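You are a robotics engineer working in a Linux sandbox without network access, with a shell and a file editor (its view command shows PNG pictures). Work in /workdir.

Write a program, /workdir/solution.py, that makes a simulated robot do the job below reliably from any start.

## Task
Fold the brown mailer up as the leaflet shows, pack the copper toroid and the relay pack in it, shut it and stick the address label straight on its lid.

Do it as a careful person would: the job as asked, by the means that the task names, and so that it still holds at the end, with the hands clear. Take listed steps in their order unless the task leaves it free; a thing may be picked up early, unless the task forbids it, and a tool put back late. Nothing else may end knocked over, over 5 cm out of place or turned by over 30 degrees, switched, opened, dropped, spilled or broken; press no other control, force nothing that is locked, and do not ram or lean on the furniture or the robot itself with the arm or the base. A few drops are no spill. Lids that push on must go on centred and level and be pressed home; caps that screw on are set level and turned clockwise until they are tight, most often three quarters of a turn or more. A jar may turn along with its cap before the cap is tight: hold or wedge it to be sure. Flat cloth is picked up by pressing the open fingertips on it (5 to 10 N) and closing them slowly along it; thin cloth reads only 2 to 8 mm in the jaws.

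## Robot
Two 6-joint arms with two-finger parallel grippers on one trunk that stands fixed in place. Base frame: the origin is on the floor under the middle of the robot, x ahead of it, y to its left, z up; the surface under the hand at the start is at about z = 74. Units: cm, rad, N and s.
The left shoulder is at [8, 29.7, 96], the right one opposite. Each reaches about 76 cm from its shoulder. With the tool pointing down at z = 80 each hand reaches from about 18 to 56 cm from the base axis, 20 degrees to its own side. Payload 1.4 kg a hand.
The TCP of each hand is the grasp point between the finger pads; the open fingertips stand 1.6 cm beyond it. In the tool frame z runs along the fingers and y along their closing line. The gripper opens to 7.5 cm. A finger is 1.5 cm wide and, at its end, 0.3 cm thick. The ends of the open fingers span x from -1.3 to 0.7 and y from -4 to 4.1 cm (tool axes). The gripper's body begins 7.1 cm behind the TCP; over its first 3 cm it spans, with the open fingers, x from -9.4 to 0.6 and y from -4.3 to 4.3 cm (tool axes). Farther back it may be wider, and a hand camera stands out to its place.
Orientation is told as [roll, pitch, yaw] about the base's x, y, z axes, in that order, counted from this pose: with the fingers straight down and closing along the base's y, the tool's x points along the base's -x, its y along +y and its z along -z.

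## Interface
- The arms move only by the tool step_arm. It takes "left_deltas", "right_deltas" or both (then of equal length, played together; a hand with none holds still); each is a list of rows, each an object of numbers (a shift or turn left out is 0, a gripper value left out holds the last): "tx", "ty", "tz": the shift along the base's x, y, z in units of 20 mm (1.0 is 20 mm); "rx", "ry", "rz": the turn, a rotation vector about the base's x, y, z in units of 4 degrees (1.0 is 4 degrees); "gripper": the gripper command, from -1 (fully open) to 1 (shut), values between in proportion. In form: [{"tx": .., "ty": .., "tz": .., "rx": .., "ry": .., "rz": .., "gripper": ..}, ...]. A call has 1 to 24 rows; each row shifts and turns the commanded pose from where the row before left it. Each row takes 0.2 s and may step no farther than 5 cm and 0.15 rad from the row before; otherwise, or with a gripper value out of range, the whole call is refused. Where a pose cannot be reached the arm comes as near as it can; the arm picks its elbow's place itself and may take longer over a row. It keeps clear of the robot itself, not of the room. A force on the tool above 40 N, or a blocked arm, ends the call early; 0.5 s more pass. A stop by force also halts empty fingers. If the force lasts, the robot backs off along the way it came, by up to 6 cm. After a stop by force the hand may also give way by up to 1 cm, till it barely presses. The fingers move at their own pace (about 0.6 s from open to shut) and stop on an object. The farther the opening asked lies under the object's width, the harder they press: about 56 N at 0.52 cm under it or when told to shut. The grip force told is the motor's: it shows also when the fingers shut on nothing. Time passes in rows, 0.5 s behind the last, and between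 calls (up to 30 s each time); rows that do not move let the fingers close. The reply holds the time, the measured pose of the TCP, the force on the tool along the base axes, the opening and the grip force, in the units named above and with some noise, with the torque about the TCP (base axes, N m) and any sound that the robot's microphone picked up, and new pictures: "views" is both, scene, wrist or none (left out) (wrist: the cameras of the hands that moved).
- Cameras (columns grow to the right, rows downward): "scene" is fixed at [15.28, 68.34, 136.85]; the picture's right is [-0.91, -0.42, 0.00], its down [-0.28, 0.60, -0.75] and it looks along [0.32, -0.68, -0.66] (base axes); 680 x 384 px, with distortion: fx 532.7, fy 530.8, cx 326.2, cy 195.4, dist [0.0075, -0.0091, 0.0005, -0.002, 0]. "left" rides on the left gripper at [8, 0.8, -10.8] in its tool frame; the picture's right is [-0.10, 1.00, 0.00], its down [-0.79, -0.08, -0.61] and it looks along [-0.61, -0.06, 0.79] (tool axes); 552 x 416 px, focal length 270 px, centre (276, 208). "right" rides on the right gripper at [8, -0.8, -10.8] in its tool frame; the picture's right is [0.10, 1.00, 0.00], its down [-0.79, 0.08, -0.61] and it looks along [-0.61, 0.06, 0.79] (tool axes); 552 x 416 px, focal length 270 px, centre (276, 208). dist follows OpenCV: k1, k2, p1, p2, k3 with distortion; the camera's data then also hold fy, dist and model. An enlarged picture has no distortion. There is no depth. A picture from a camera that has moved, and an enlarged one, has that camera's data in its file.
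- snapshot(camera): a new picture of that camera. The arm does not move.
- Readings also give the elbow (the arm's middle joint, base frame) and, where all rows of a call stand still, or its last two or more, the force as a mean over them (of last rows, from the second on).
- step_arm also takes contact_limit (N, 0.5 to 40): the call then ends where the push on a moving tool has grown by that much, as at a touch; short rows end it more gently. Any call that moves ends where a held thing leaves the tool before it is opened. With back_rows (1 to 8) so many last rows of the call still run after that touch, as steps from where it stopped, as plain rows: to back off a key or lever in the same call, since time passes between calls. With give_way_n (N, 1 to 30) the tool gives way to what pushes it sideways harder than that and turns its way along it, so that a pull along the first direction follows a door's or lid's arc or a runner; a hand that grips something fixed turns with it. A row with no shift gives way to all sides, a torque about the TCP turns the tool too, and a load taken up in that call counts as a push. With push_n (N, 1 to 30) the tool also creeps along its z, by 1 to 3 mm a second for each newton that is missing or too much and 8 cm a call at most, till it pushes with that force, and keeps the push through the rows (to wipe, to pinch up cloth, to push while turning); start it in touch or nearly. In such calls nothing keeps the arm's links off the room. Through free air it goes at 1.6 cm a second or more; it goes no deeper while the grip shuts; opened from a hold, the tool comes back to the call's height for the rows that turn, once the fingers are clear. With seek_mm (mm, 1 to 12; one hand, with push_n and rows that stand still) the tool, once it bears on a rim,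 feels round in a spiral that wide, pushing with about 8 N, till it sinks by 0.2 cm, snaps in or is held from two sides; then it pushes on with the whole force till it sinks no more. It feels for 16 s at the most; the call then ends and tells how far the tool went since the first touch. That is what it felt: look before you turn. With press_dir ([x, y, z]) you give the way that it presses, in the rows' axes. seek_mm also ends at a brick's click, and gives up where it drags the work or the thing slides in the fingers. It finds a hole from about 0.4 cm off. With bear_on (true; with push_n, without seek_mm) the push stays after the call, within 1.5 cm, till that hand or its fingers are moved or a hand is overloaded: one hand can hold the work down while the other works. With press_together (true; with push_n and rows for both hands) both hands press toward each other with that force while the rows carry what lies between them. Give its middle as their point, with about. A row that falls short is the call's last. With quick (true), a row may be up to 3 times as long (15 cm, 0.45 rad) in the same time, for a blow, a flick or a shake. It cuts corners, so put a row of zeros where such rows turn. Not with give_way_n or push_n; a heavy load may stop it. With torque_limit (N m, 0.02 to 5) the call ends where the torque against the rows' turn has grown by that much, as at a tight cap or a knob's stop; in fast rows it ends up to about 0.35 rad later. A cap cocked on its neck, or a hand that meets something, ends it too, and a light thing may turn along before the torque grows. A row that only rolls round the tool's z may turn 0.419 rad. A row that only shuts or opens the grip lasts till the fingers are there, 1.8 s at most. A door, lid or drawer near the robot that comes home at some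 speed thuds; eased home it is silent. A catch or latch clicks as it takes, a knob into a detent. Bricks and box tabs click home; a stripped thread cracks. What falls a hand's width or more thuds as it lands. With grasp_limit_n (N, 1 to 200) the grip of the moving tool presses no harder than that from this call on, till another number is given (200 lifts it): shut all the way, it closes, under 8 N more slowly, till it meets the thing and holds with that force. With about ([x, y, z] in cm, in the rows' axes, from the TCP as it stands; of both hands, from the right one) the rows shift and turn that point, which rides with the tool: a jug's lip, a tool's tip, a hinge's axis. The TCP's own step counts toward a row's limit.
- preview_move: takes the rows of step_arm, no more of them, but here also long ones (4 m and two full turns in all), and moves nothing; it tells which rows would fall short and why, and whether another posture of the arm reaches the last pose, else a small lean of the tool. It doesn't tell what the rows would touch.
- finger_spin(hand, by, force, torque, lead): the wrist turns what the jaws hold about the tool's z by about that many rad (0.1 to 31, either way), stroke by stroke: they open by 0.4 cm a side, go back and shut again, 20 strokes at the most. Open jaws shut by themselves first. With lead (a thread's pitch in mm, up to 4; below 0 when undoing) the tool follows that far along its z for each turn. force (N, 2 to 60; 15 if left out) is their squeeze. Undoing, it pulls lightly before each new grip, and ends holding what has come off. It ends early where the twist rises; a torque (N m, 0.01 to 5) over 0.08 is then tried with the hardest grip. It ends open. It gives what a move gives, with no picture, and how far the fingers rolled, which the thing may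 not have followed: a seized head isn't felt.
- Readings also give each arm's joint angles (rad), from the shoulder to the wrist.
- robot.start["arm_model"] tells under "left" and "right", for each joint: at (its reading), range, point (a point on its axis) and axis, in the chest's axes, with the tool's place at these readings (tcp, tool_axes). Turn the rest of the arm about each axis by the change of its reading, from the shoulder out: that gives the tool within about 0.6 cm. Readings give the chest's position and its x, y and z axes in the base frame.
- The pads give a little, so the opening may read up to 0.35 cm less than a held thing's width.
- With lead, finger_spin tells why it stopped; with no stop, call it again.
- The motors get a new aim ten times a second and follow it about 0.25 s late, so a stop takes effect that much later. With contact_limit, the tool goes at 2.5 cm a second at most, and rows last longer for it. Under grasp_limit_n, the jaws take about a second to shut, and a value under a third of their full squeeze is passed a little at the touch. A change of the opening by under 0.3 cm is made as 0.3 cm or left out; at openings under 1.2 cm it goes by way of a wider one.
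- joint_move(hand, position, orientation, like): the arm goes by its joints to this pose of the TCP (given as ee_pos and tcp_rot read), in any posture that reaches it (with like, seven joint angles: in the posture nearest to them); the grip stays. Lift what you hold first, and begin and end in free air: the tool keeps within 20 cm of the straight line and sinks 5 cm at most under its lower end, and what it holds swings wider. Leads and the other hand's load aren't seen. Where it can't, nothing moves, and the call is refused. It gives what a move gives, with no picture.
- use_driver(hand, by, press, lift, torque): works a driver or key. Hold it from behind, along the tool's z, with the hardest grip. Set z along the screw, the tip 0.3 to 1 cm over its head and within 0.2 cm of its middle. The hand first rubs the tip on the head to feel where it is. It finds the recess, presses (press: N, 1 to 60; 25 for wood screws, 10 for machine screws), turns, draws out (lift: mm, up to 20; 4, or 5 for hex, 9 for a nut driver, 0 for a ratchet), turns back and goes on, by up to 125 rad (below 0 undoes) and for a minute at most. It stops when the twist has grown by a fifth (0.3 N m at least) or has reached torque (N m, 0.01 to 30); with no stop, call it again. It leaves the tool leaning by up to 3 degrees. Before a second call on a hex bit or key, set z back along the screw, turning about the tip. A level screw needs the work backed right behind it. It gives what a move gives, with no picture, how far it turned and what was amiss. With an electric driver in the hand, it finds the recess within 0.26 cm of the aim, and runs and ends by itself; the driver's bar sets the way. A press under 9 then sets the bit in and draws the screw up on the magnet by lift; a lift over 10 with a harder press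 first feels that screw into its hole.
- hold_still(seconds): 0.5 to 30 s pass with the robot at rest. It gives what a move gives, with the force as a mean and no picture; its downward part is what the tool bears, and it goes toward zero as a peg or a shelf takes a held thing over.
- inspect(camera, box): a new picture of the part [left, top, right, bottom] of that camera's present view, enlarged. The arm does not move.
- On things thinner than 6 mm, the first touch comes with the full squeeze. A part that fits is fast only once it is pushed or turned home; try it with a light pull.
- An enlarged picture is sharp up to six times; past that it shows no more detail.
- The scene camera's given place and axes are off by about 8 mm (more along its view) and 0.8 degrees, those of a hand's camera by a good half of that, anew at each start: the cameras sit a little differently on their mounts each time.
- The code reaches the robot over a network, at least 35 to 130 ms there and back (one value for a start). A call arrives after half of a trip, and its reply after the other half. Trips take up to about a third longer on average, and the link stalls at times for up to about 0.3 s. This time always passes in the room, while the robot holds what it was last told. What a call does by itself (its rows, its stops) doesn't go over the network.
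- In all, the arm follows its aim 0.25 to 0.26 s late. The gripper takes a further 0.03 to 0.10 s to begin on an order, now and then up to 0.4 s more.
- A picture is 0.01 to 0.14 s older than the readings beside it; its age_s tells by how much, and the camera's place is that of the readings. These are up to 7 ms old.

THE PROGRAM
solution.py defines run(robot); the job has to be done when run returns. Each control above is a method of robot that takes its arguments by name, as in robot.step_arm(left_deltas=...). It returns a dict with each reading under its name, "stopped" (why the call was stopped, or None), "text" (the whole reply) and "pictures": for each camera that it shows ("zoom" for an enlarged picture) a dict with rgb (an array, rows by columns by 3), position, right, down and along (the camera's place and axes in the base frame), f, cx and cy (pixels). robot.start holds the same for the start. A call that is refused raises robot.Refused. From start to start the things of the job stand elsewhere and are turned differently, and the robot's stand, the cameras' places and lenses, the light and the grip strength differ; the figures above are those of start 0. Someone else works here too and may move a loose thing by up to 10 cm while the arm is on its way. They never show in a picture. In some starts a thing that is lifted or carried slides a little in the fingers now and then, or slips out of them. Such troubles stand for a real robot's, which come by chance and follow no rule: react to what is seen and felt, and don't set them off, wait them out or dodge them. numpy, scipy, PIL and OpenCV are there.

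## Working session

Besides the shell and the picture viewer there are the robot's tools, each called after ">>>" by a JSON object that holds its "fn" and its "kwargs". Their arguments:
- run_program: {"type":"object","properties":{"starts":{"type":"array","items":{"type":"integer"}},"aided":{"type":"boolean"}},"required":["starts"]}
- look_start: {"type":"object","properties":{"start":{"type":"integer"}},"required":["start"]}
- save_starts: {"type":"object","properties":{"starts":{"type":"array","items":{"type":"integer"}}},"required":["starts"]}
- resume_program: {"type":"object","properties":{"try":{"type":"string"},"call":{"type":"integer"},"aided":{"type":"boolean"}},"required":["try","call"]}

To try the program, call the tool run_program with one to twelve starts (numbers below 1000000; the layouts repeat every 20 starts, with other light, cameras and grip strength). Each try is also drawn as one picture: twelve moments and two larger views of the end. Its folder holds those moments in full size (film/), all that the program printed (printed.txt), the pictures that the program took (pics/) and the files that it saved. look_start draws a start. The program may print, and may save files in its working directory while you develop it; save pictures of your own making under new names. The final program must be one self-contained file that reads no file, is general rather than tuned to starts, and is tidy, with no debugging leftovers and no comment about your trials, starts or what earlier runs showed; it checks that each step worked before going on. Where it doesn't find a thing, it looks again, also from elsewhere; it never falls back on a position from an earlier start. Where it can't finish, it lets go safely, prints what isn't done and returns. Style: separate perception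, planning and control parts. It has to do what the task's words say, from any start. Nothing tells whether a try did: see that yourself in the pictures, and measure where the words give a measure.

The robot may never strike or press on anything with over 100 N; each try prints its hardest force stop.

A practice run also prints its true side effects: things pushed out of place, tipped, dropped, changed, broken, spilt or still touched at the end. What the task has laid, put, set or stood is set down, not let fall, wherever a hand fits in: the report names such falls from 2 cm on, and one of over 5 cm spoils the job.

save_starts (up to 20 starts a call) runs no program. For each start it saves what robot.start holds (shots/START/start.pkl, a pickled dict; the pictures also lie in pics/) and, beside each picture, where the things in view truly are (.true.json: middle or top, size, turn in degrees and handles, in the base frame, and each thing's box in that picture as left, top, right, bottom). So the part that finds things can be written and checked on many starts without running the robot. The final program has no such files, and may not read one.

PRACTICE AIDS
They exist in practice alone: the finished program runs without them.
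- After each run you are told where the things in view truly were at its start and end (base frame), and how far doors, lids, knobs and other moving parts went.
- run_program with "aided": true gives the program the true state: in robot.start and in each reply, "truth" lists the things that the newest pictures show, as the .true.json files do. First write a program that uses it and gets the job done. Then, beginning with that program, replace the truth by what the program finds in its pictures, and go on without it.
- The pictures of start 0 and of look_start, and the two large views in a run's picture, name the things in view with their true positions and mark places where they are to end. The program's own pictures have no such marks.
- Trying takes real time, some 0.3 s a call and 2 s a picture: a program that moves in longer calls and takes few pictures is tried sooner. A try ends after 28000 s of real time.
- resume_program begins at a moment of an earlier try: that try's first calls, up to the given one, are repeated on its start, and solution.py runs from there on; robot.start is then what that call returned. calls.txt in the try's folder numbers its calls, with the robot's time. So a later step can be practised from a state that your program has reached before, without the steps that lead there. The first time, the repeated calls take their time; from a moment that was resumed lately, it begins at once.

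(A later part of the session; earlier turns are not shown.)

>>> {"fn": "run_program", "kwargs": {"starts": [212,213,214,215,216,217,218,219,220,221,222,223]}}

```text
start 212: the program ran to its end; ended at 1630 s after 688 calls; force stops 0; side effects: none; picture: runs/148_start212/film.png
truly, at the start (base frame, cm): brown mailer middle [23.6, -9.1, 74.1], turned -89.0 degrees; copper toroid middle [41.9, 17.2, 74.8], turned -102.0 degrees; brown mailer inside top [24.0, -9.1, 74.3], turned -89.0 degrees; relay pack middle [50.2, 12.8, 74.8], turned 21.0 degrees; address label middle [32.5, -43.5, 81.6], turned -109.0 degrees; brown mailer right back ear middle [31.1, -19.4, 74.1], turned to 0.0 degrees (shut 90.0, open 0.0); brown mailer right outer wall middle [23.9, -20.8, 74.1], turned to -0.0 degrees (shut 90.0, open 0.0); brown mailer right wall top middle [24.0, -23.9, 74.1], turned to -0.0 degrees (shut 90.0, open 0.0); brown mailer right inner wall middle [24.1, -27.0, 74.1], turned to -0.0 degrees (shut 90.0, open 0.0); brown mailer back wall middle [31.0, -9.0, 74.1], turned to -0.0 degrees (shut 90.0, open 0.0); brown mailer right lid wing middle [38.4, -18.5, 74.1], turned to 0.0 degrees (shut 90.0, open 0.0); brown mailer right front ear middle [16.7, -19.8, 74.1], turned to -0.0 degrees (shut 90.0, open 0.0); brown mailer lid middle [38.2, -8.8, 74.1], turned to -0.0 degrees (shut 90.0, open 0.0); brown mailer front wall middle [16.3, -9.3, 74.1], turned to 0.0 degrees (shut 90.0, open 0.0); brown mailer tuck flap middle [45.0, -8.6, 74.1], turned to -0.0 degrees (shut 90.0, open 0.0); brown mailer left back ear middle [30.6, 1.5, 74.1], turned to 0.0 degrees (shut 90.0, open 0.0)
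truly, at the end (base frame, cm): brown mailer middle [37.9, -18.5, 74.1], turned -88.0 degrees; address label middle [38.3, -19.9, 79.7], turned -88.0 degrees; brown mailer right wall top middle [38.2, -27.0, 79.8], turned to 80.7 degrees (shut 90.0, open 0.0); brown mailer right lid wing middle [38.4, -26.2, 77.5], turned to 88.9 degrees (shut 90.0, open 0.0); brown mailer right inner wall middle [38.2, -26.7, 77.1], turned to 98.5 degrees (shut 90.0, open 0.0); brown mailer right outer wall middle [38.3, -27.4, 77.0], turned to 89.6 degrees (shut 90.0, open 0.0); brown mailer right front ear middle [35.6, -27.1, 76.8], turned to 89.4 degrees (shut 90.0, open 0.0); brown mailer lid middle [37.9, -18.5, 79.5], turned to 91.5 degrees (shut 90.0, open 0.0); brown mailer front wall middle [33.3, -18.7, 76.9], turned to 89.1 degrees (shut 90.0, open 0.0); brown mailer tuck flap middle [33.6, -18.7, 76.9], turned to 88.0 degrees (shut 90.0, open 0.0); label feeder middle [37.9, -45.4, 77.7], turned -109.0 degrees; brown mailer back wall middle [42.4, -18.3, 77.0], turned to 91.4 degrees (shut 90.0, open 0.0); brown mailer left wall top middle [37.6, -10.0, 79.8], turned to 86.0 degrees (shut 90.0, open 0.0); brown mailer left lid wing middle [37.8, -10.8, 77.5], turned to 88.9 degrees (shut 90.0, open 0.0); brown mailer left inner wall middle [37.6, -10.4, 77.1], turned to 93.2 degrees (shut 90.0, open 0.0); brown mailer left front ear middle [34.9, -10.1, 76.8], turned to 89.4 degrees (shut 90.0, open 0.0)
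truly, parts that move: brown mailer right back ear turns from 90 (shut) to 0 (open) degrees: 0 at the start, -11.9 to 159.3 on the way, 89.4 at the end; brown mailer right outer wall turns from 90 (shut) to 0 (open) degrees: -0 at the start, -0.1 to 90.5 on the way, 89.6 at the end; brown mailer right wall top turns from 90 (shut) to 0 (open) degrees: -0 at the start, -0.3 to 92.2 on the way, 80.7 at the end; brown mailer right inner wall turns from 90 (shut) to 0 (open) degrees: -0 at the start, -0 to 108.6 on the way, 98.5 at the end; brown mailer back wall turns from 90 (shut) to 0 (open) degrees: -0 at the start, -0 to 141.9 on the way, 91.4 at the end; brown mailer right lid wing turns from 90 (shut) to 0 (open) degrees: 0 at the start, 0 to 148.3 on the way, 88.9 at the end; brown mailer right front ear turns from 90 (shut) to 0 (open) degrees: -0 at the start, -1.5 to 154.4 on the way, 89.4 at the end; brown mailer lid turns from 90 (shut) to 0 (open) degrees: -0 at the start, -4.8 to 91.5 on the way, 91.5 at the end
The mailer is folded, packed, shut and labelled.

start 213: the program ran to its end; ended at 1452 s after 641 calls; force stops 0; side effects: none; picture: runs/148_start213/film.png
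truly, at the start (base frame, cm): brown mailer middle [27.1, -6.3, 74.1], turned -87.0 degrees; copper toroid middle [36.1, 21.5, 74.8], turned -39.0 degrees; brown mailer inside top [27.5, -6.3, 74.3], turned -87.0 degrees; relay pack middle [49.9, 8.3, 74.8], turned 79.0 degrees; address label middle [43.1, -32.5, 81.6], turned -77.0 degrees; brown mailer left inner wall middle [26.3, 11.5, 74.1], turned to -0.0 degrees (shut 90.0, open 0.0); brown mailer left wall top middle [26.4, 8.4, 74.1], turned to -0.0 degrees (shut 90.0, open 0.0); brown mailer left back ear middle [33.8, 4.4, 74.1], turned to 0.0 degrees (shut 90.0, open 0.0); brown mailer left outer wall middle [26.6, 5.3, 74.1], turned to -0.0 degrees (shut 90.0, open 0.0); brown mailer right outer wall middle [27.6, -18.0, 74.1], turned to -0.0 degrees (shut 90.0, open 0.0); brown mailer right back ear middle [34.8, -16.4, 74.1], turned to 0.0 degrees (shut 90.0, open 0.0); brown mailer right wall top middle [27.8, -21.1, 74.1], turned to -0.0 degrees (shut 90.0, open 0.0); brown mailer back wall middle [34.5, -6.0, 74.1], turned to -0.0 degrees (shut 90.0, open 0.0); brown mailer left lid wing middle [41.2, 4.0, 74.1], turned to 0.0 degrees (shut 90.0, open 0.0); brown mailer right front ear middle [20.4, -17.1, 74.1], turned to -0.0 degrees (shut 90.0, open 0.0); brown mailer right inner wall middle [27.9, -24.1, 74.1], turned to -0.0 degrees (shut 90.0, open 0.0)
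truly, at the end (base frame, cm): brown mailer middle [37.1, 3.1, 74.1], turned -92.0 degrees; address label middle [37.5, 1.8, 79.7], turned -92.0 degrees; label feeder middle [48.6, -31.2, 77.7], turned -77.0 degrees; brown mailer left wall top middle [37.3, 11.6, 79.8], turned to 83.7 degrees (shut 90.0, open 0.0); brown mailer left outer wall middle [37.3, 11.9, 77.0], turned to 89.5 degrees (shut 90.0, open 0.0); brown mailer left front ear middle [34.7, 11.7, 76.8], turned to 89.3 degrees (shut 90.0, open 0.0); brown mailer left inner wall middle [37.3, 11.2, 77.1], turned to 95.5 degrees (shut 90.0, open 0.0); brown mailer left lid wing middle [37.5, 10.7, 77.5], turned to 90.8 degrees (shut 90.0, open 0.0); brown mailer right wall top middle [36.8, -5.5, 79.8], turned to 82.4 degrees (shut 90.0, open 0.0); brown mailer right outer wall middle [36.8, -5.8, 77.0], turned to 89.5 degrees (shut 90.0, open 0.0); brown mailer lid middle [37.1, 3.1, 79.5], turned to 91.5 degrees (shut 90.0, open 0.0); brown mailer right inner wall middle [36.8, -5.1, 77.1], turned to 96.8 degrees (shut 90.0, open 0.0); brown mailer right lid wing middle [37.0, -4.7, 77.5], turned to 88.9 degrees (shut 90.0, open 0.0); brown mailer front wall middle [32.5, 3.2, 76.9], turned to 89.1 degrees (shut 90.0, open 0.0); brown mailer tuck flap middle [32.8, 3.2, 76.9], turned to 88.0 degrees (shut 90.0, open 0.0); brown mailer back wall middle [41.6, 2.9, 77.0], turned to 91.4 degrees (shut 90.0, open 0.0)
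truly, parts that move: brown mailer left inner wall turns from 90 (shut) to 0 (open) degrees: -0 at the start, -0 to 109.6 on the way, 95.5 at the end; brown mailer left wall top turns from 90 (shut) to 0 (open) degrees: -0 at the start, -0.1 to 98.3 on the way, 83.7 at the end; brown mailer left back ear turns from 90 (shut) to 0 (open) degrees: 0 at the start, -13 to 154 on the way, 89.4 at the end; brown mailer left outer wall turns from 90 (shut) to 0 (open) degrees: -0 at the start, -0.1 to 90.4 on the way, 89.5 at the end; brown mailer right outer wall turns from 90 (shut) to 0 (open) degrees: -0 at the start, -0 to 90.5 on the way, 89.5 at the end; brown mailer right back ear turns from 90 (shut) to 0 (open) degrees: 0 at the start, -1.4 to 161.7 on the way, 89.4 at the end; brown mailer right wall top turns from 90 (shut) to 0 (open) degrees: -0 at the start, -0.3 to 93.2 on the way, 82.4 at the end; brown mailer back wall turns from 90 (shut) to 0 (open) degrees: -0 at the start, -0 to 142.5 on the way, 91.4 at the end
The mailer is folded, packed, shut and labelled.

start 214: the program ran to its end; ended at 1301 s after 558 calls; force stops 0; side effects: none; picture: runs/148_start214/film.png
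truly, at the start (base frame, cm): brown mailer middle [38.2, 2.4, 74.1], turned -85.0 degrees; copper toroid middle [48.5, 26.3, 74.8], turned 20.0 degrees; brown mailer inside top [38.6, 2.4, 74.3], turned -85.0 degrees; relay pack middle [32.5, 27.2, 74.8], turned -124.0 degrees; address label middle [57.9, -29.0, 81.6], turned -109.0 degrees; brown mailer right front ear middle [32.0, -8.7, 74.1], turned to -0.0 degrees (shut 90.0, open 0.0); brown mailer right wall top middle [39.5, -12.4, 74.1], turned to -0.0 degrees (shut 90.0, open 0.0); brown mailer right outer wall middle [39.3, -9.2, 74.1], turned to -0.0 degrees (shut 90.0, open 0.0); brown mailer right inner wall middle [39.8, -15.4, 74.1], turned to -0.0 degrees (shut 90.0, open 0.0); brown mailer front wall middle [31.0, 1.7, 74.1], turned to 0.0 degrees (shut 90.0, open 0.0); brown mailer right back ear middle [46.3, -7.4, 74.1], turned to 0.0 degrees (shut 90.0, open 0.0); brown mailer left front ear middle [30.2, 12.1, 74.1], turned to -0.0 degrees (shut 90.0, open 0.0); brown mailer left wall top middle [36.9, 17.1, 74.1], turned to -0.0 degrees (shut 90.0, open 0.0); brown mailer left inner wall middle [36.7, 20.1, 74.1], turned to -0.0 degrees (shut 90.0, open 0.0); brown mailer left outer wall middle [37.2, 14.0, 74.1], turned to -0.0 degrees (shut 90.0, open 0.0); brown mailer back wall middle [45.6, 3.0, 74.1], turned to -0.0 degrees (shut 90.0, open 0.0)
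truly, at the end (base frame, cm): address label middle [39.2, 2.3, 79.8], turned -84.0 degrees; brown mailer left wall top middle [37.6, 11.9, 79.8], turned to 83.8 degrees (shut 90.0, open 0.0); brown mailer left outer wall middle [37.5, 12.2, 77.0], turned to 89.5 degrees (shut 90.0, open 0.0); brown mailer left inner wall middle [37.6, 11.5, 77.1], turned to 95.4 degrees (shut 90.0, open 0.0); brown mailer left lid wing middle [37.8, 11.0, 77.5], turned to 91.1 degrees (shut 90.0, open 0.0); brown mailer right wall top middle [39.5, -5.1, 79.8], turned to 82.0 degrees (shut 90.0, open 0.0); brown mailer right front ear middle [36.9, -5.3, 76.8], turned to 89.4 degrees (shut 90.0, open 0.0); brown mailer right outer wall middle [39.5, -5.4, 77.0], turned to 89.5 degrees (shut 90.0, open 0.0); brown mailer lid middle [38.5, 3.4, 79.5], turned to 91.5 degrees (shut 90.0, open 0.0); brown mailer right inner wall middle [39.5, -4.7, 77.1], turned to 97.2 degrees (shut 90.0, open 0.0); brown mailer right lid wing middle [39.6, -4.3, 77.5], turned to 88.9 degrees (shut 90.0, open 0.0); label feeder middle [63.3, -30.9, 77.7], turned -109.0 degrees; brown mailer back wall middle [43.0, 3.9, 77.0], turned to 91.3 degrees (shut 90.0, open 0.0); brown mailer tuck flap middle [34.3, 2.9, 76.9], turned to 88.0 degrees (shut 90.0, open 0.0); brown mailer front wall middle [34.0, 2.9, 76.9], turned to 89.1 degrees (shut 90.0, open 0.0)
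truly, parts that move: brown mailer right front ear turns from 90 (shut) to 0 (open) degrees: -0 at the start, -1.5 to 156.2 on the way, 89.4 at the end; brown mailer right wall top turns from 90 (shut) to 0 (open) degrees: -0 at the start, -0.1 to 91.9 on the way, 82 at the end; brown mailer right outer wall turns from 90 (shut) to 0 (open) degrees: -0 at the start, -0.1 to 90.5 on the way, 89.5 at the end; brown mailer right inner wall turns from 90 (shut) to 0 (open) degrees: -0 at the start, -0.1 to 109.1 on the way, 97.2 at the end; brown mailer front wall turns from 90 (shut) to 0 (open) degrees: 0 at the start, 0 to 135.1 on the way, 89.1 at the end; brown mailer right back ear turns from 90 (shut) to 0 (open) degrees: 0 at the start, -12.5 to 166.6 on the way, 89.4 at the end; brown mailer left front ear turns from 90 (shut) to 0 (open) degrees: -0 at the start, -1.5 to 153.5 on the way, 89.4 at the end; brown mailer left wall top turns from 90 (shut) to 0 (open) degrees: -0 at the start, -0 to 99.2 on the way, 83.8 at the end
The mailer is folded, packed, shut and labelled.

start 215: the program ran to its end; ended at 1583 s after 662 calls; force stops 0; side effects: none; picture: runs/148_start215/film.png
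truly, at the start (base frame, cm): brown mailer middle [34.5, -11.0, 74.1], turned -91.0 degrees; copper toroid middle [55.3, 6.2, 74.8], turned -60.0 degrees; brown mailer inside top [34.9, -11.0, 74.3], turned -91.0 degrees; relay pack middle [46.5, 23.6, 74.8], turned 26.0 degrees; address label middle [54.0, -36.1, 81.6], turned -58.0 degrees; brown mailer right outer wall middle [34.3, -22.6, 74.1], turned to -0.0 degrees (shut 90.0, open 0.0); brown mailer right wall top middle [34.2, -25.8, 74.1], turned to -0.0 degrees (shut 90.0, open 0.0); brown mailer right back ear middle [41.5, -21.5, 74.1], turned to 0.0 degrees (shut 90.0, open 0.0); brown mailer right front ear middle [27.1, -21.3, 74.1], turned to -0.0 degrees (shut 90.0, open 0.0); brown mailer back wall middle [41.8, -11.1, 74.1], turned to -0.0 degrees (shut 90.0, open 0.0); brown mailer front wall middle [27.1, -10.9, 74.1], turned to 0.0 degrees (shut 90.0, open 0.0); brown mailer right inner wall middle [34.2, -28.8, 74.1], turned to -0.0 degrees (shut 90.0, open 0.0); brown mailer right lid wing middle [48.8, -20.9, 74.1], turned to 0.0 degrees (shut 90.0, open 0.0); brown mailer lid middle [49.0, -11.2, 74.1], turned to -0.0 degrees (shut 90.0, open 0.0); brown mailer left outer wall middle [34.6, 0.7, 74.1], turned to -0.0 degrees (shut 90.0, open 0.0); brown mailer left back ear middle [41.8, -0.7, 74.1], turned to 0.0 degrees (shut 90.0, open 0.0)
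truly, at the end (base frame, cm): address label middle [38.8, -2.1, 79.7], turned -83.0 degrees; brown mailer left wall top middle [37.2, 7.5, 79.8], turned to 82.2 degrees (shut 90.0, open 0.0); brown mailer right wall top middle [39.5, -9.4, 79.8], turned to 78.7 degrees (shut 90.0, open 0.0); brown mailer left outer wall middle [37.2, 7.8, 77.0], turned to 89.5 degrees (shut 90.0, open 0.0); brown mailer left inner wall middle [37.3, 7.1, 77.1], turned to 97.0 degrees (shut 90.0, open 0.0); brown mailer left lid wing middle [37.5, 6.7, 77.5], turned to 89.7 degrees (shut 90.0, open 0.0); brown mailer right outer wall middle [39.5, -9.7, 77.0], turned to 89.6 degrees (shut 90.0, open 0.0); brown mailer right inner wall middle [39.4, -9.0, 77.2], turned to 100.5 degrees (shut 90.0, open 0.0); brown mailer right lid wing middle [39.5, -8.6, 77.5], turned to 89.5 degrees (shut 90.0, open 0.0); label feeder middle [58.8, -33.1, 77.7], turned -58.0 degrees; brown mailer lid middle [38.4, -0.9, 79.5], turned to 91.5 degrees (shut 90.0, open 0.0); brown mailer back wall middle [42.8, -0.3, 77.0], turned to 91.3 degrees (shut 90.0, open 0.0); brown mailer front wall middle [33.8, -1.5, 76.9], turned to 89.1 degrees (shut 90.0, open 0.0); brown mailer tuck flap middle [34.1, -1.5, 76.9], turned to 88.0 degrees (shut 90.0, open 0.0); leaflet middle [75.0, 8.1, 87.3], turned -95.0 degrees
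truly, parts that move: brown mailer right outer wall turns from 90 (shut) to 0 (open) degrees: -0 at the start, -0.1 to 90.5 on the way, 89.6 at the end; brown mailer right wall top turns from 90 (shut) to 0 (open) degrees: -0 at the start, -0 to 87.9 on the way, 78.7 at the end; brown mailer right back ear turns from 90 (shut) to 0 (open) degrees: 0 at the start, -12.4 to 167.8 on the way, 89.4 at the end; brown mailer right front ear turns from 90 (shut) to 0 (open) degrees: -0 at the start, -3 to 155.2 on the way, 89.4 at the end; brown mailer back wall turns from 90 (shut) to 0 (open) degrees: -0 at the start, -0 to 142.2 on the way, 91.3 at the end; brown mailer front wall turns from 90 (shut) to 0 (open) degrees: 0 at the start, 0 to 136 on the way, 89.1 at the end; brown mailer right inner wall turns from 90 (shut) to 0 (open) degrees: -0 at the start, -0 to 110.1 on the way, 100.5 at the end; brown mailer right lid wing turns from 90 (shut) to 0 (open) degrees: 0 at the start, 0 to 149.9 on the way, 89.5 at the end
The mailer is folded, packed, shut and labelled.

start 216: the program crashed; ended at 1457 s after 599 calls; force stops 0; side effects: order label is still touched; picture: runs/148_start216/film.png
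truly, at the start (base frame, cm): brown mailer middle [23.1, -3.7, 74.1], turned -99.0 degrees; copper toroid middle [50.1, 19.9, 74.8], turned -89.0 degrees; brown mailer inside top [23.5, -3.7, 74.3], turned -99.0 degrees; relay pack middle [45.8, 32.9, 74.8], turned 64.0 degrees; brown mailer left back ear middle [31.8, 5.6, 74.1], turned to 0.0 degrees (shut 90.0, open 0.0); brown mailer left wall top middle [25.4, 10.9, 74.1], turned to -0.0 degrees (shut 90.0, open 0.0); brown mailer left inner wall middle [25.8, 13.9, 74.1], turned to -0.0 degrees (shut 90.0, open 0.0); brown mailer left outer wall middle [24.9, 7.8, 74.1], turned to -0.0 degrees (shut 90.0, open 0.0); brown mailer left lid wing middle [39.0, 3.7, 74.1], turned to 0.0 degrees (shut 90.0, open 0.0); brown mailer left front ear middle [17.6, 7.7, 74.1], turned to -0.0 degrees (shut 90.0, open 0.0); brown mailer back wall middle [30.4, -4.8, 74.1], turned to -0.0 degrees (shut 90.0, open 0.0); brown mailer right back ear middle [28.7, -15.1, 74.1], turned to 0.0 degrees (shut 90.0, open 0.0); brown mailer right lid wing middle [36.0, -15.5, 74.1], turned to 0.0 degrees (shut 90.0, open 0.0); brown mailer right outer wall middle [21.4, -15.2, 74.1], turned to -0.0 degrees (shut 90.0, open 0.0); brown mailer lid middle [37.5, -5.9, 74.1], turned to -0.0 degrees (shut 90.0, open 0.0); brown mailer right wall top middle [20.9, -18.3, 74.1], turned to -0.0 degrees (shut 90.0, open 0.0)
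truly, at the end (base frame, cm): address label middle [24.4, -46.3, 87.9], turned -65.0 degrees; label feeder middle [31.8, -43.5, 77.7], turned -68.0 degrees; brown mailer left wall top middle [37.1, -12.4, 79.8], turned to 84.7 degrees (shut 90.0, open 0.0); brown mailer left lid wing middle [37.2, -13.2, 77.5], turned to 89.5 degrees (shut 90.0, open 0.0); brown mailer left outer wall middle [37.1, -12.1, 77.0], turned to 89.5 degrees (shut 90.0, open 0.0); brown mailer lid middle [36.8, -20.9, 79.5], turned to 91.5 degrees (shut 90.0, open 0.0); brown mailer front wall middle [32.2, -20.7, 76.9], turned to 89.1 degrees (shut 90.0, open 0.0); brown mailer right wall top middle [36.5, -29.4, 79.8], turned to 80.8 degrees (shut 90.0, open 0.0); brown mailer tuck flap middle [32.5, -20.7, 76.9], turned to 88.0 degrees (shut 90.0, open 0.0); brown mailer right outer wall middle [36.5, -29.8, 77.0], turned to 89.6 degrees (shut 90.0, open 0.0); brown mailer right inner wall middle [36.5, -29.0, 77.1], turned to 98.4 degrees (shut 90.0, open 0.0); brown mailer back wall middle [41.3, -21.1, 77.0], turned to 91.4 degrees (shut 90.0, open 0.0); leaflet middle [66.4, -16.8, 87.3], turned -98.0 degrees
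truly, parts that move: brown mailer left back ear turns from 90 (shut) to 0 (open) degrees: 0 at the start, -1.1 to 159 on the way, 89.4 at the end; brown mailer left wall top turns from 90 (shut) to 0 (open) degrees: -0 at the start, -0.2 to 98.9 on the way, 84.7 at the end; brown mailer left inner wall turns from 90 (shut) to 0 (open) degrees: -0 at the start, -0 to 108.9 on the way, 94.5 at the end; brown mailer left outer wall turns from 90 (shut) to 0 (open) degrees: -0 at the start, -0.1 to 90.4 on the way, 89.5 at the end; brown mailer left lid wing turns from 90 (shut) to 0 (open) degrees: 0 at the start, -1.1 to 149.9 on the way, 89.5 at the end; brown mailer left front ear turns from 90 (shut) to 0 (open) degrees: -0 at the start, -0 to 154 on the way, 89.3 at the end; brown mailer back wall turns from 90 (shut) to 0 (open) degrees: -0 at the start, -0 to 143 on the way, 91.4 at the end; brown mailer right back ear turns from 90 (shut) to 0 (open) degrees: 0 at the start, -14.2 to 162.1 on the way, 89.4 at the end
Traceback (most recent call last):
  File "solution.py", line 3747, in run
    job.work()
    ~~~~~~~~^^
  File "solution.py", line 3556, in work
    action()
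    ~~~~~~^^
  File "solution.py", line 3724, in stick_label
    if not self.handling.hover(self.laying):
           ~~~~~~~~~~~~~~~~~~~^^^^^^^^^^^^^
  File "solution.py", line 3424, in hover
    hand, holder = plan.hand, OTHER[plan.hand]
                   ^^^^^^^^^
AttributeError: 'NoneType' object has no attribute 'hand'

start 217: the program ran to its end; ended at 1692 s after 759 calls; force stops 0; side effects: none; picture: runs/148_start217/film.png
truly, at the start (base frame, cm): brown mailer middle [32.1, 3.1, 74.1], turned -99.0 degrees; copper toroid middle [60.8, 12.6, 74.8], turned -39.0 degrees; brown mailer inside top [32.5, 3.0, 74.3], turned -99.0 degrees; relay pack middle [38.3, 34.7, 74.8], turned -48.0 degrees; address label middle [38.1, -37.2, 81.6], turned -107.0 degrees; brown mailer right outer wall middle [30.3, -8.5, 74.1], turned to -0.0 degrees (shut 90.0, open 0.0); brown mailer right wall top middle [29.9, -11.6, 74.1], turned to -0.0 degrees (shut 90.0, open 0.0); brown mailer right back ear middle [37.6, -8.4, 74.1], turned to 0.0 degrees (shut 90.0, open 0.0); brown mailer right inner wall middle [29.4, -14.6, 74.1], turned to -0.0 degrees (shut 90.0, open 0.0); brown mailer right front ear middle [23.4, -6.2, 74.1], turned to -0.0 degrees (shut 90.0, open 0.0); brown mailer left inner wall middle [34.8, 20.7, 74.1], turned to -0.0 degrees (shut 90.0, open 0.0); brown mailer left wall top middle [34.3, 17.7, 74.1], turned to -0.0 degrees (shut 90.0, open 0.0); brown mailer left outer wall middle [33.8, 14.6, 74.1], turned to -0.0 degrees (shut 90.0, open 0.0); brown mailer back wall middle [39.4, 1.9, 74.1], turned to -0.0 degrees (shut 90.0, open 0.0); brown mailer right lid wing middle [45.0, -8.7, 74.1], turned to 0.0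 degrees (shut 90.0, open 0.0); brown mailer left front ear middle [26.6, 14.5, 74.1], turned to -0.0 degrees (shut 90.0, open 0.0)
truly, at the end (base frame, cm): address label middle [38.5, -7.1, 79.7], turned -84.0 degrees; label feeder middle [43.5, -38.9, 77.7], turned -107.0 degrees; brown mailer right wall top middle [38.8, -14.6, 79.8], turned to 81.2 degrees (shut 90.0, open 0.0); brown mailer right outer wall middle [38.8, -14.9, 77.0], turned to 89.6 degrees (shut 90.0, open 0.0); brown mailer right inner wall middle [38.7, -14.2, 77.1], turned to 97.9 degrees (shut 90.0, open 0.0); brown mailer right lid wing middle [38.8, -13.8, 77.5], turned to 88.9 degrees (shut 90.0, open 0.0); brown mailer lid middle [37.9, -6.1, 79.5], turned to 91.5 degrees (shut 90.0, open 0.0); brown mailer front wall middle [33.3, -6.6, 76.9], turned to 89.1 degrees (shut 90.0, open 0.0); brown mailer tuck flap middle [33.6, -6.5, 76.9], turned to 88.0 degrees (shut 90.0, open 0.0); brown mailer back wall middle [42.3, -5.6, 77.0], turned to 91.3 degrees (shut 90.0, open 0.0); brown mailer left wall top middle [37.0, 2.4, 79.8], turned to 83.8 degrees (shut 90.0, open 0.0); brown mailer left outer wall middle [36.9, 2.7, 77.0], turned to 89.5 degrees (shut 90.0, open 0.0); brown mailer left inner wall middle [37.0, 2.0, 77.1], turned to 95.5 degrees (shut 90.0, open 0.0); brown mailer left lid wing middle [37.2, 1.6, 77.5], turned to 90.2 degrees (shut 90.0, open 0.0)
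truly, parts that move: brown mailer right outer wall turns from 90 (shut) to 0 (open) degrees: -0 at the start, -0 to 90.5 on the way, 89.6 at the end; brown mailer right wall top turns from 90 (shut) to 0 (open) degrees: -0 at the start, -0.2 to 92.9 on the way, 81.2 at the end; brown mailer right back ear turns from 90 (shut) to 0 (open) degrees: 0 at the start, -1.2 to 160.6 on the way, 89.4 at the end; brown mailer right inner wall turns from 90 (shut) to 0 (open) degrees: -0 at the start, -0 to 109.3 on the way, 97.9 at the end; brown mailer right front ear turns from 90 (shut) to 0 (open) degrees: -0 at the start, -1.1 to 152.2 on the way, 89.4 at the end; brown mailer left inner wall turns from 90 (shut) to 0 (open) degrees: -0 at the start, -0 to 109.5 on the way, 95.5 at the end; brown mailer left wall top turns from 90 (shut) to 0 (open) degrees: -0 at the start, -0.1 to 98.5 on the way, 83.8 at the end; brown mailer left outer wall turns from 90 (shut) to 0 (open) degrees: -0 at the start, -0.1 to 90.4 on the way, 89.5 at the end
clearing: the fingers missed the copper toroid
front: the fingers did not catch the edge
copper toroid: the copper toroid slipped from the fingers
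The mailer is folded, packed, shut and labelled.

start 218: the program ran to its end; ended at 1531 s after 704 calls; force stops 1, the hardest at 40 N; side effects: none; picture: runs/148_start218/film.png
truly, at the start (base frame, cm): brown mailer middle [43.3, 4.7, 74.1], turned -78.0 degrees; copper toroid middle [66.2, 42.3, 74.8], turned -167.0 degrees; brown mailer inside top [43.7, 4.7, 74.3], turned -78.0 degrees; relay pack middle [69.3, 26.0, 74.8], turned -130.0 degrees; address label middle [59.8, -31.3, 81.6], turned -67.0 degrees; brown mailer right front ear middle [38.5, -7.1, 74.1], turned to -0.0 degrees (shut 90.0, open 0.0); brown mailer front wall middle [36.2, 3.1, 74.1], turned to 0.0 degrees (shut 90.0, open 0.0); brown mailer right outer wall middle [45.8, -6.7, 74.1], turned to -0.0 degrees (shut 90.0, open 0.0); brown mailer left front ear middle [34.0, 13.3, 74.1], turned to -0.0 degrees (shut 90.0, open 0.0); brown mailer right wall top middle [46.5, -9.8, 74.1], turned to -0.0 degrees (shut 90.0, open 0.0); brown mailer right inner wall middle [47.1, -12.8, 74.1], turned to -0.0 degrees (shut 90.0, open 0.0); brown mailer left outer wall middle [40.8, 16.0, 74.1], turned to -0.0 degrees (shut 90.0, open 0.0); brown mailer right back ear middle [52.6, -4.0, 74.1], turned to 0.0 degrees (shut 90.0, open 0.0); brown mailer back wall middle [50.5, 6.2, 74.1], turned to -0.0 degrees (shut 90.0, open 0.0); brown mailer left wall top middle [40.1, 19.1, 74.1], turned to -0.0 degrees (shut 90.0, open 0.0); brown mailer left inner wall middle [39.5, 22.1, 74.1], turned to -0.0 degrees (shut 90.0, open 0.0)
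truly, at the end (base frame, cm): brown mailer middle [38.9, 0.2, 74.1], turned -90.0 degrees; address label middle [39.5, -0.7, 79.8], turned -91.0 degrees; brown mailer left wall top middle [38.9, 8.8, 79.8], turned to 84.7 degrees (shut 90.0, open 0.0); brown mailer left outer wall middle [38.9, 9.1, 77.0], turned to 89.5 degrees (shut 90.0, open 0.0); brown mailer right wall top middle [38.8, -8.3, 79.8], turned to 82.4 degrees (shut 90.0, open 0.0); brown mailer left front ear middle [36.3, 8.8, 76.8], turned to 89.3 degrees (shut 90.0, open 0.0); brown mailer left inner wall middle [38.9, 8.4, 77.1], turned to 94.6 degrees (shut 90.0, open 0.0); brown mailer left lid wing middle [39.1, 7.9, 77.5], turned to 90.0 degrees (shut 90.0, open 0.0); brown mailer right outer wall middle [38.8, -8.6, 77.0], turned to 89.5 degrees (shut 90.0, open 0.0); brown mailer right inner wall middle [38.8, -7.9, 77.1], turned to 96.8 degrees (shut 90.0, open 0.0); brown mailer right lid wing middle [39.0, -7.5, 77.5], turned to 88.9 degrees (shut 90.0, open 0.0); brown mailer lid middle [38.9, 0.2, 79.5], turned to 91.5 degrees (shut 90.0, open 0.0); label feeder middle [65.0, -29.0, 77.7], turned -67.0 degrees; brown mailer front wall middle [34.3, 0.3, 76.9], turned to 89.1 degrees (shut 90.0, open 0.0); brown mailer tuck flap middle [34.6, 0.3, 76.9], turned to 88.0 degrees (shut 90.0, open 0.0); brown mailer back wall middle [43.4, 0.2, 77.0], turned to 91.4 degrees (shut 90.0, open 0.0)
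truly, parts that move: brown mailer right front ear turns from 90 (shut) to 0 (open) degrees: -0 at the start, -0.5 to 156.2 on the way, 89.4 at the end; brown mailer front wall turns from 90 (shut) to 0 (open) degrees: 0 at the start, 0 to 133 on the way, 89.1 at the end; brown mailer right outer wall turns from 90 (shut) to 0 (open) degrees: -0 at the start, -0.1 to 90.5 on the way, 89.5 at the end; brown mailer left front ear turns from 90 (shut) to 0 (open) degrees: -0 at the start, -0.1 to 153.4 on the way, 89.3 at the end; brown mailer right wall top turns from 90 (shut) to 0 (open) degrees: -0 at the start, -0.1 to 91.3 on the way, 82.4 at the end; brown mailer right inner wall turns from 90 (shut) to 0 (open) degrees: -0 at the start, -0.1 to 109.2 on the way, 96.8 at the end; brown mailer left outer wall turns from 90 (shut) to 0 (open) degrees: -0 at the start, -0.1 to 90.4 on the way, 89.5 at the end; brown mailer right back ear turns from 90 (shut) to 0 (open) degrees: 0 at the start, -1.3 to 160.3 on the way, 89.4 at the end
front: a hand was stopped
The mailer is folded, packed, shut and labelled.

start 219: the program ran to its end; ended at 1799 s after 783 calls; force stops 0; side effects: none; picture: runs/148_start219/film.png
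truly, at the start (base frame, cm): brown mailer middle [30.3, -0.6, 74.1], turned -69.0 degrees; copper toroid middle [32.9, 25.7, 74.8], turned -103.0 degrees; brown mailer inside top [30.7, -0.5, 74.3], turned -69.0 degrees; relay pack middle [41.0, 26.3, 74.8], turned -147.0 degrees; address label middle [34.3, -40.2, 81.6], turned -53.0 degrees; brown mailer right outer wall middle [34.5, -11.5, 74.1], turned to -0.0 degrees (shut 90.0, open 0.0); brown mailer right front ear middle [27.3, -12.9, 74.1], turned to -0.0 degrees (shut 90.0, open 0.0); brown mailer right wall top middle [35.6, -14.5, 74.1], turned to -0.0 degrees (shut 90.0, open 0.0); brown mailer right inner wall middle [36.6, -17.3, 74.1], turned to -0.0 degrees (shut 90.0, open 0.0); brown mailer right back ear middle [40.8, -7.9, 74.1], turned to 0.0 degrees (shut 90.0, open 0.0); brown mailer left back ear middle [33.4, 11.7, 74.1], turned to 0.0 degrees (shut 90.0, open 0.0); brown mailer left outer wall middle [26.2, 10.3, 74.1], turned to -0.0 degrees (shut 90.0, open 0.0); brown mailer front wall middle [23.5, -3.2, 74.1], turned to 0.0 degrees (shut 90.0, open 0.0); brown mailer left wall top middle [25.1, 13.2, 74.1], turned to -0.0 degrees (shut 90.0, open 0.0); brown mailer left inner wall middle [24.0, 16.1, 74.1], turned to -0.0 degrees (shut 90.0, open 0.0); brown mailer left lid wing middle [40.5, 13.6, 74.1], turned to 0.0 degrees (shut 90.0, open 0.0)
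truly, at the end (base frame, cm): address label middle [39.3, -12.5, 79.7], turned -72.0 degrees; label feeder middle [38.8, -36.7, 77.7], turned -53.0 degrees; brown mailer right wall top middle [41.4, -19.6, 79.8], turned to 79.5 degrees (shut 90.0, open 0.0); brown mailer right front ear middle [39.0, -20.5, 76.8], turned to 89.4 degrees (shut 90.0, open 0.0); brown mailer right outer wall middle [41.5, -19.9, 77.0], turned to 89.6 degrees (shut 90.0, open 0.0); brown mailer right lid wing middle [41.3, -18.8, 77.5], turned to 88.9 degrees (shut 90.0, open 0.0); brown mailer right inner wall middle [41.3, -19.3, 77.2], turned to 99.6 degrees (shut 90.0, open 0.0); brown mailer lid middle [38.6, -11.6, 79.5], turned to 91.5 degrees (shut 90.0, open 0.0); brown mailer front wall middle [34.2, -13.2, 76.9], turned to 89.1 degrees (shut 90.0, open 0.0); brown mailer tuck flap middle [34.5, -13.1, 76.9], turned to 88.0 degrees (shut 90.0, open 0.0); brown mailer back wall middle [42.8, -10.1, 77.0], turned to 91.4 degrees (shut 90.0, open 0.0); brown mailer left wall top middle [35.6, -3.6, 79.8], turned to 84.8 degrees (shut 90.0, open 0.0); brown mailer left lid wing middle [36.1, -4.3, 77.5], turned to 89.8 degrees (shut 90.0, open 0.0); brown mailer left inner wall middle [35.8, -3.9, 77.1], turned to 94.4 degrees (shut 90.0, open 0.0); brown mailer left outer wall middle [35.5, -3.3, 77.0], turned to 89.5 degrees (shut 90.0, open 0.0); leaflet middle [67.1, 1.3, 87.3], turned -107.0 degrees
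truly, parts that move: brown mailer right outer wall turns from 90 (shut) to 0 (open) degrees: -0 at the start, -0.1 to 90.5 on the way, 89.6 at the end; brown mailer right front ear turns from 90 (shut) to 0 (open) degrees: -0 at the start, -0 to 151 on the way, 89.4 at the end; brown mailer right wall top turns from 90 (shut) to 0 (open) degrees: -0 at the start, -0.3 to 90.6 on the way, 79.5 at the end; brown mailer right inner wall turns from 90 (shut) to 0 (open) degrees: -0 at the start, -0 to 110.8 on the way, 99.6 at the end; brown mailer right back ear turns from 90 (shut) to 0 (open) degrees: 0 at the start, -11.3 to 167.6 on the way, 89.4 at the end; brown mailer left back ear turns from 90 (shut) to 0 (open) degrees: 0 at the start, -1.2 to 155 on the way, 89.4 at the end; brown mailer left outer wall turns from 90 (shut) to 0 (open) degrees: -0 at the start, -0.1 to 90.4 on the way, 89.5 at the end; brown mailer front wall turns from 90 (shut) to 0 (open) degrees: 0 at the start, 0 to 128.3 on the way, 89.1 at the end
front: the fingers did not catch the edge
The mailer is folded, packed, shut and labelled.

start 220: the program crashed; ended at 1617 s after 703 calls; force stops 0; side effects: none; picture: runs/148_start220/film.png
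truly, at the start (base frame, cm): brown mailer middle [30.8, 9.6, 74.1], turned -117.0 degrees; copper toroid middle [30.2, 29.4, 74.8], turned 84.0 degrees; brown mailer inside top [31.1, 9.4, 74.3], turned -117.0 degrees; relay pack middle [48.2, 26.7, 74.8], turned -68.0 degrees; address label middle [40.0, -22.6, 81.6], turned -54.0 degrees; brown mailer right wall top middle [24.2, -3.6, 74.1], turned to -0.0 degrees (shut 90.0, open 0.0); brown mailer right inner wall middle [22.8, -6.4, 74.1], turned to -0.0 degrees (shut 90.0, open 0.0); brown mailer right outer wall middle [25.6, -0.8, 74.1], turned to -0.0 degrees (shut 90.0, open 0.0); brown mailer right back ear middle [32.6, -3.0, 74.1], turned to 0.0 degrees (shut 90.0, open 0.0); brown mailer right front ear middle [19.7, 3.5, 74.1], turned to -0.0 degrees (shut 90.0, open 0.0); brown mailer right lid wing middle [39.4, -5.6, 74.1], turned to 0.0 degrees (shut 90.0, open 0.0); brown mailer back wall middle [37.4, 6.3, 74.1], turned to -0.0 degrees (shut 90.0, open 0.0); brown mailer front wall middle [24.2, 12.9, 74.1], turned to 0.0 degrees (shut 90.0, open 0.0); brown mailer left front ear middle [29.0, 22.1, 74.1], turned to -0.0 degrees (shut 90.0, open 0.0); brown mailer lid middle [43.8, 3.1, 74.1], turned to -0.0 degrees (shut 90.0, open 0.0); brown mailer left wall top middle [37.4, 22.8, 74.1], turned to -0.0 degrees (shut 90.0, open 0.0)
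truly, at the end (base frame, cm): address label middle [40.0, -22.6, 81.5], turned -54.0 degrees; label feeder middle [44.6, -19.2, 77.7], turned -54.0 degrees; brown mailer right wall top middle [39.9, -5.5, 79.8], turned to 81.2 degrees (shut 90.0, open 0.0); brown mailer right outer wall middle [40.0, -5.9, 77.0], turned to 89.6 degrees (shut 90.0, open 0.0); brown mailer right inner wall middle [39.9, -5.1, 77.1], turned to 98.0 degrees (shut 90.0, open 0.0); brown mailer left wall top middle [39.0, 11.5, 79.8], turned to 81.8 degrees (shut 90.0, open 0.0); brown mailer left outer wall middle [39.0, 11.8, 77.0], turned to 89.5 degrees (shut 90.0, open 0.0); brown mailer left inner wall middle [39.0, 11.1, 77.1], turned to 97.4 degrees (shut 90.0, open 0.0); brown mailer left lid wing middle [39.2, 10.7, 77.5], turned to 90.0 degrees (shut 90.0, open 0.0); brown mailer lid middle [39.5, 3.0, 79.5], turned to 91.4 degrees (shut 90.0, open 0.0); brown mailer front wall middle [34.9, 2.7, 76.9], turned to 89.2 degrees (shut 90.0, open 0.0); brown mailer tuck flap middle [35.2, 2.7, 76.9], turned to 88.1 degrees (shut 90.0, open 0.0); brown mailer back wall middle [43.9, 3.2, 77.0], turned to 91.3 degrees (shut 90.0, open 0.0); leaflet middle [65.3, 13.5, 87.3], turned -87.0 degrees
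truly, parts that move: brown mailer right wall top turns from 90 (shut) to 0 (open) degrees: -0 at the start, -1 to 98.2 on the way, 81.2 at the end; brown mailer right inner wall turns from 90 (shut) to 0 (open) degrees: -0 at the start, -0 to 110.1 on the way, 98 at the end; brown mailer right outer wall turns from 90 (shut) to 0 (open) degrees: -0 at the start, -0.1 to 90.4 on the way, 89.6 at the end; brown mailer right back ear turns from 90 (shut) to 0 (open) degrees: 0 at the start, -1.2 to 151.4 on the way, 89.4 at the end; brown mailer right front ear turns from 90 (shut) to 0 (open) degrees: -0 at the start, -0.5 to 156.7 on the way, 89.4 at the end; brown mailer right lid wing turns from 90 (shut) to 0 (open) degrees: 0 at the start, -1.5 to 147.6 on the way, 88.9 at the end; brown mailer back wall turns from 90 (shut) to 0 (open) degrees: -0 at the start, -0.1 to 143 on the way, 91.3 at the end; brown mailer front wall turns from 90 (shut) to 0 (open) degrees: 0 at the start, 0 to 134.3 on the way, 89.2 at the end
Traceback (most recent call last):
  File "solution.py", line 3747, in run
    job.work()
    ~~~~~~~~^^
  File "solution.py", line 3556, in work
    action()
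    ~~~~~~^^
  File "solution.py", line 3724, in stick_label
    if not self.handling.hover(self.laying):
           ~~~~~~~~~~~~~~~~~~~^^^^^^^^^^^^^
  File "solution.py", line 3424, in hover
    hand, holder = plan.hand, OTHER[plan.hand]
                   ^^^^^^^^^
AttributeError: 'NoneType' object has no attribute 'hand'

start 221: the program ran to its end; ended at 1458 s after 674 calls; force stops 0; side effects: none; picture: runs/148_start221/film.png
truly, at the start (base frame, cm): brown mailer middle [36.0, -9.8, 74.1], turned 124.0 degrees; copper toroid middle [37.2, 8.5, 74.8], turned -155.0 degrees; brown mailer inside top [35.7, -10.0, 74.3], turned 124.0 degrees; relay pack middle [46.8, 29.0, 74.8], turned 97.0 degrees; address label middle [36.9, -48.6, 81.6], turned -89.0 degrees; brown mailer right inner wall middle [26.0, 4.9, 74.1], turned to 0.0 degrees (shut 90.0, open 0.0); brown mailer right wall top middle [27.7, 2.4, 74.1], turned to -0.0 degrees (shut 90.0, open 0.0); brown mailer right outer wall middle [29.5, -0.2, 74.1], turned to -0.0 degrees (shut 90.0, open 0.0); brown mailer right front ear middle [36.1, 2.9, 74.1], turned to -0.0 degrees (shut 90.0, open 0.0); brown mailer right back ear middle [24.2, -5.2, 74.1], turned to 0.0 degrees (shut 90.0, open 0.0); brown mailer left lid wing middle [29.5, -26.0, 74.1], turned to 0.0 degrees (shut 90.0, open 0.0); brown mailer left back ear middle [36.0, -22.5, 74.1], turned to 0.0 degrees (shut 90.0, open 0.0); brown mailer lid middle [24.0, -18.0, 74.1], turned to -0.0 degrees (shut 90.0, open 0.0); brown mailer back wall middle [30.0, -13.9, 74.1], turned to -0.0 degrees (shut 90.0, open 0.0); brown mailer left outer wall middle [42.6, -19.4, 74.1], turned to -0.0 degrees (shut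 90.0, open 0.0); brown mailer right lid wing middle [18.6, -10.0, 74.1], turned to 0.0 degrees (shut 90.0, open 0.0)
truly, at the end (base frame, cm): brown mailer middle [38.0, -6.1, 74.1], turned -85.0 degrees; address label middle [38.6, -7.6, 79.7], turned -84.0 degrees; brown mailer right wall top middle [38.7, -14.6, 79.8], turned to 80.5 degrees (shut 90.0, open 0.0); brown mailer right outer wall middle [38.8, -14.9, 77.0], turned to 89.6 degrees (shut 90.0, open 0.0); brown mailer right front ear middle [36.1, -14.8, 76.8], turned to 89.4 degrees (shut 90.0, open 0.0); brown mailer right inner wall middle [38.7, -14.2, 77.1], turned to 98.7 degrees (shut 90.0, open 0.0); brown mailer right lid wing middle [38.8, -13.8, 77.5], turned to 88.9 degrees (shut 90.0, open 0.0); label feeder middle [42.6, -48.4, 77.7], turned -89.0 degrees; brown mailer lid middle [38.0, -6.1, 79.5], turned to 91.5 degrees (shut 90.0, open 0.0); brown mailer front wall middle [33.4, -6.5, 76.9], turned to 89.1 degrees (shut 90.0, open 0.0); brown mailer tuck flap middle [33.7, -6.5, 76.9], turned to 88.0 degrees (shut 90.0, open 0.0); brown mailer left wall top middle [37.2, 2.4, 79.8], turned to 83.4 degrees (shut 90.0, open 0.0); brown mailer back wall middle [42.4, -5.7, 77.0], turned to 91.4 degrees (shut 90.0, open 0.0); brown mailer left outer wall middle [37.2, 2.7, 77.0], turned to 89.5 degrees (shut 90.0, open 0.0); brown mailer left inner wall middle [37.3, 2.0, 77.1], turned to 95.8 degrees (shut 90.0, open 0.0); brown mailer left front ear middle [34.6, 2.2, 76.8], turned to 89.4 degrees (shut 90.0, open 0.0)
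truly, parts that move: brown mailer right inner wall turns from 90 (shut) to 0 (open) degrees: 0 at the start, 0 to 109.6 on the way, 98.7 at the end; brown mailer right wall top turns from 90 (shut) to 0 (open) degrees: -0 at the start, -0 to 95.6 on the way, 80.5 at the end; brown mailer right outer wall turns from 90 (shut) to 0 (open) degrees: -0 at the start, -0.1 to 90.5 on the way, 89.6 at the end; brown mailer right front ear turns from 90 (shut) to 0 (open) degrees: -0 at the start, -0 to 151.6 on the way, 89.4 at the end; brown mailer right back ear turns from 90 (shut) to 0 (open) degrees: 0 at the start, -7.6 to 165.5 on the way, 89.4 at the end; brown mailer left lid wing turns from 90 (shut) to 0 (open) degrees: 0 at the start, 0 to 151.3 on the way, 90.4 at the end; brown mailer left back ear turns from 90 (shut) to 0 (open) degrees: 0 at the start, -19.1 to 162.9 on the way, 89.4 at the end; brown mailer lid turns from 90 (shut) to 0 (open) degrees: -0 at the start, -4 to 91.5 on the way, 91.5 at the end
copper toroid: the copper toroid slipped from the fingers
The mailer is folded, packed, shut and labelled.

start 222: the program ran to its end; ended at 2073 s after 951 calls; force stops 2, the hardest at 40 N; side effects: none; picture: runs/148_start222/film.png
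truly, at the start (base frame, cm): brown mailer middle [45.6, 7.0, 74.1], turned 89.0 degrees; copper toroid middle [28.5, 27.8, 74.8], turned -85.0 degrees; brown mailer inside top [45.2, 7.0, 74.3], turned 89.0 degrees; relay pack middle [51.6, 34.6, 74.8], turned 172.0 degrees; address label middle [26.7, -36.8, 81.6], turned -93.0 degrees; brown mailer left lid wing middle [30.9, -2.4, 74.1], turned to 0.0 degrees (shut 90.0, open 0.0); brown mailer right lid wing middle [31.3, 17.0, 74.1], turned to 0.0 degrees (shut 90.0, open 0.0); brown mailer tuck flap middle [24.2, 7.4, 74.1], turned to -0.0 degrees (shut 90.0, open 0.0); brown mailer lid middle [31.1, 7.3, 74.1], turned to -0.0 degrees (shut 90.0, open 0.0); brown mailer left back ear middle [38.2, -3.3, 74.1], turned to 0.0 degrees (shut 90.0, open 0.0); brown mailer right back ear middle [38.6, 17.6, 74.1], turned to 0.0 degrees (shut 90.0, open 0.0); brown mailer back wall middle [38.2, 7.2, 74.1], turned to -0.0 degrees (shut 90.0, open 0.0); brown mailer right outer wall middle [45.8, 18.7, 74.1], turned to -0.0 degrees (shut 90.0, open 0.0); brown mailer left outer wall middle [45.4, -4.6, 74.1], turned to -0.0 degrees (shut 90.0, open 0.0); brown mailer right wall top middle [45.9, 21.8, 74.1], turned to -0.0 degrees (shut 90.0, open 0.0); brown mailer left wall top middle [45.3, -7.8, 74.1], turned to -0.0 degrees (shut 90.0, open 0.0)
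truly, at the end (base frame, cm): brown mailer middle [41.6, 4.1, 74.1], turned -104.0 degrees; copper toroid middle [41.5, -1.1, 75.1], turned -160.0 degrees; brown mailer inside top [41.9, 4.0, 74.3], turned -104.0 degrees; relay pack middle [43.7, 6.9, 75.1], turned 69.0 degrees; address label middle [26.7, -36.8, 81.6], turned -93.0 degrees; label feeder middle [32.4, -37.2, 77.7], turned -93.0 degrees; brown mailer left lid wing middle [43.1, 11.6, 80.5], turned to 91.3 degrees (shut 90.0, open 0.0); brown mailer left wall top middle [43.6, 12.4, 79.8], turned to 83.0 degrees (shut 90.0, open 0.0); brown mailer left front ear middle [41.1, 13.0, 76.8], turned to 89.4 degrees (shut 90.0, open 0.0); brown mailer left outer wall middle [43.6, 12.7, 77.0], turned to 89.5 degrees (shut 90.0, open 0.0); brown mailer left inner wall middle [43.5, 12.0, 77.1], turned to 96.2 degrees (shut 90.0, open 0.0); brown mailer tuck flap middle [37.0, 5.2, 86.2], turned to -5.8 degrees (shut 90.0, open 0.0); brown mailer lid middle [42.4, 3.9, 82.2], turned to 54.9 degrees (shut 90.0, open 0.0); brown mailer front wall middle [37.2, 5.2, 76.9], turned to 90.6 degrees (shut 90.0, open 0.0); brown mailer right wall top middle [39.5, -4.2, 79.8], turned to 80.1 degrees (shut 90.0, open 0.0); brown mailer right lid wing middle [39.4, -3.4, 80.5], turned to 88.0 degrees (shut 90.0, open 0.0)
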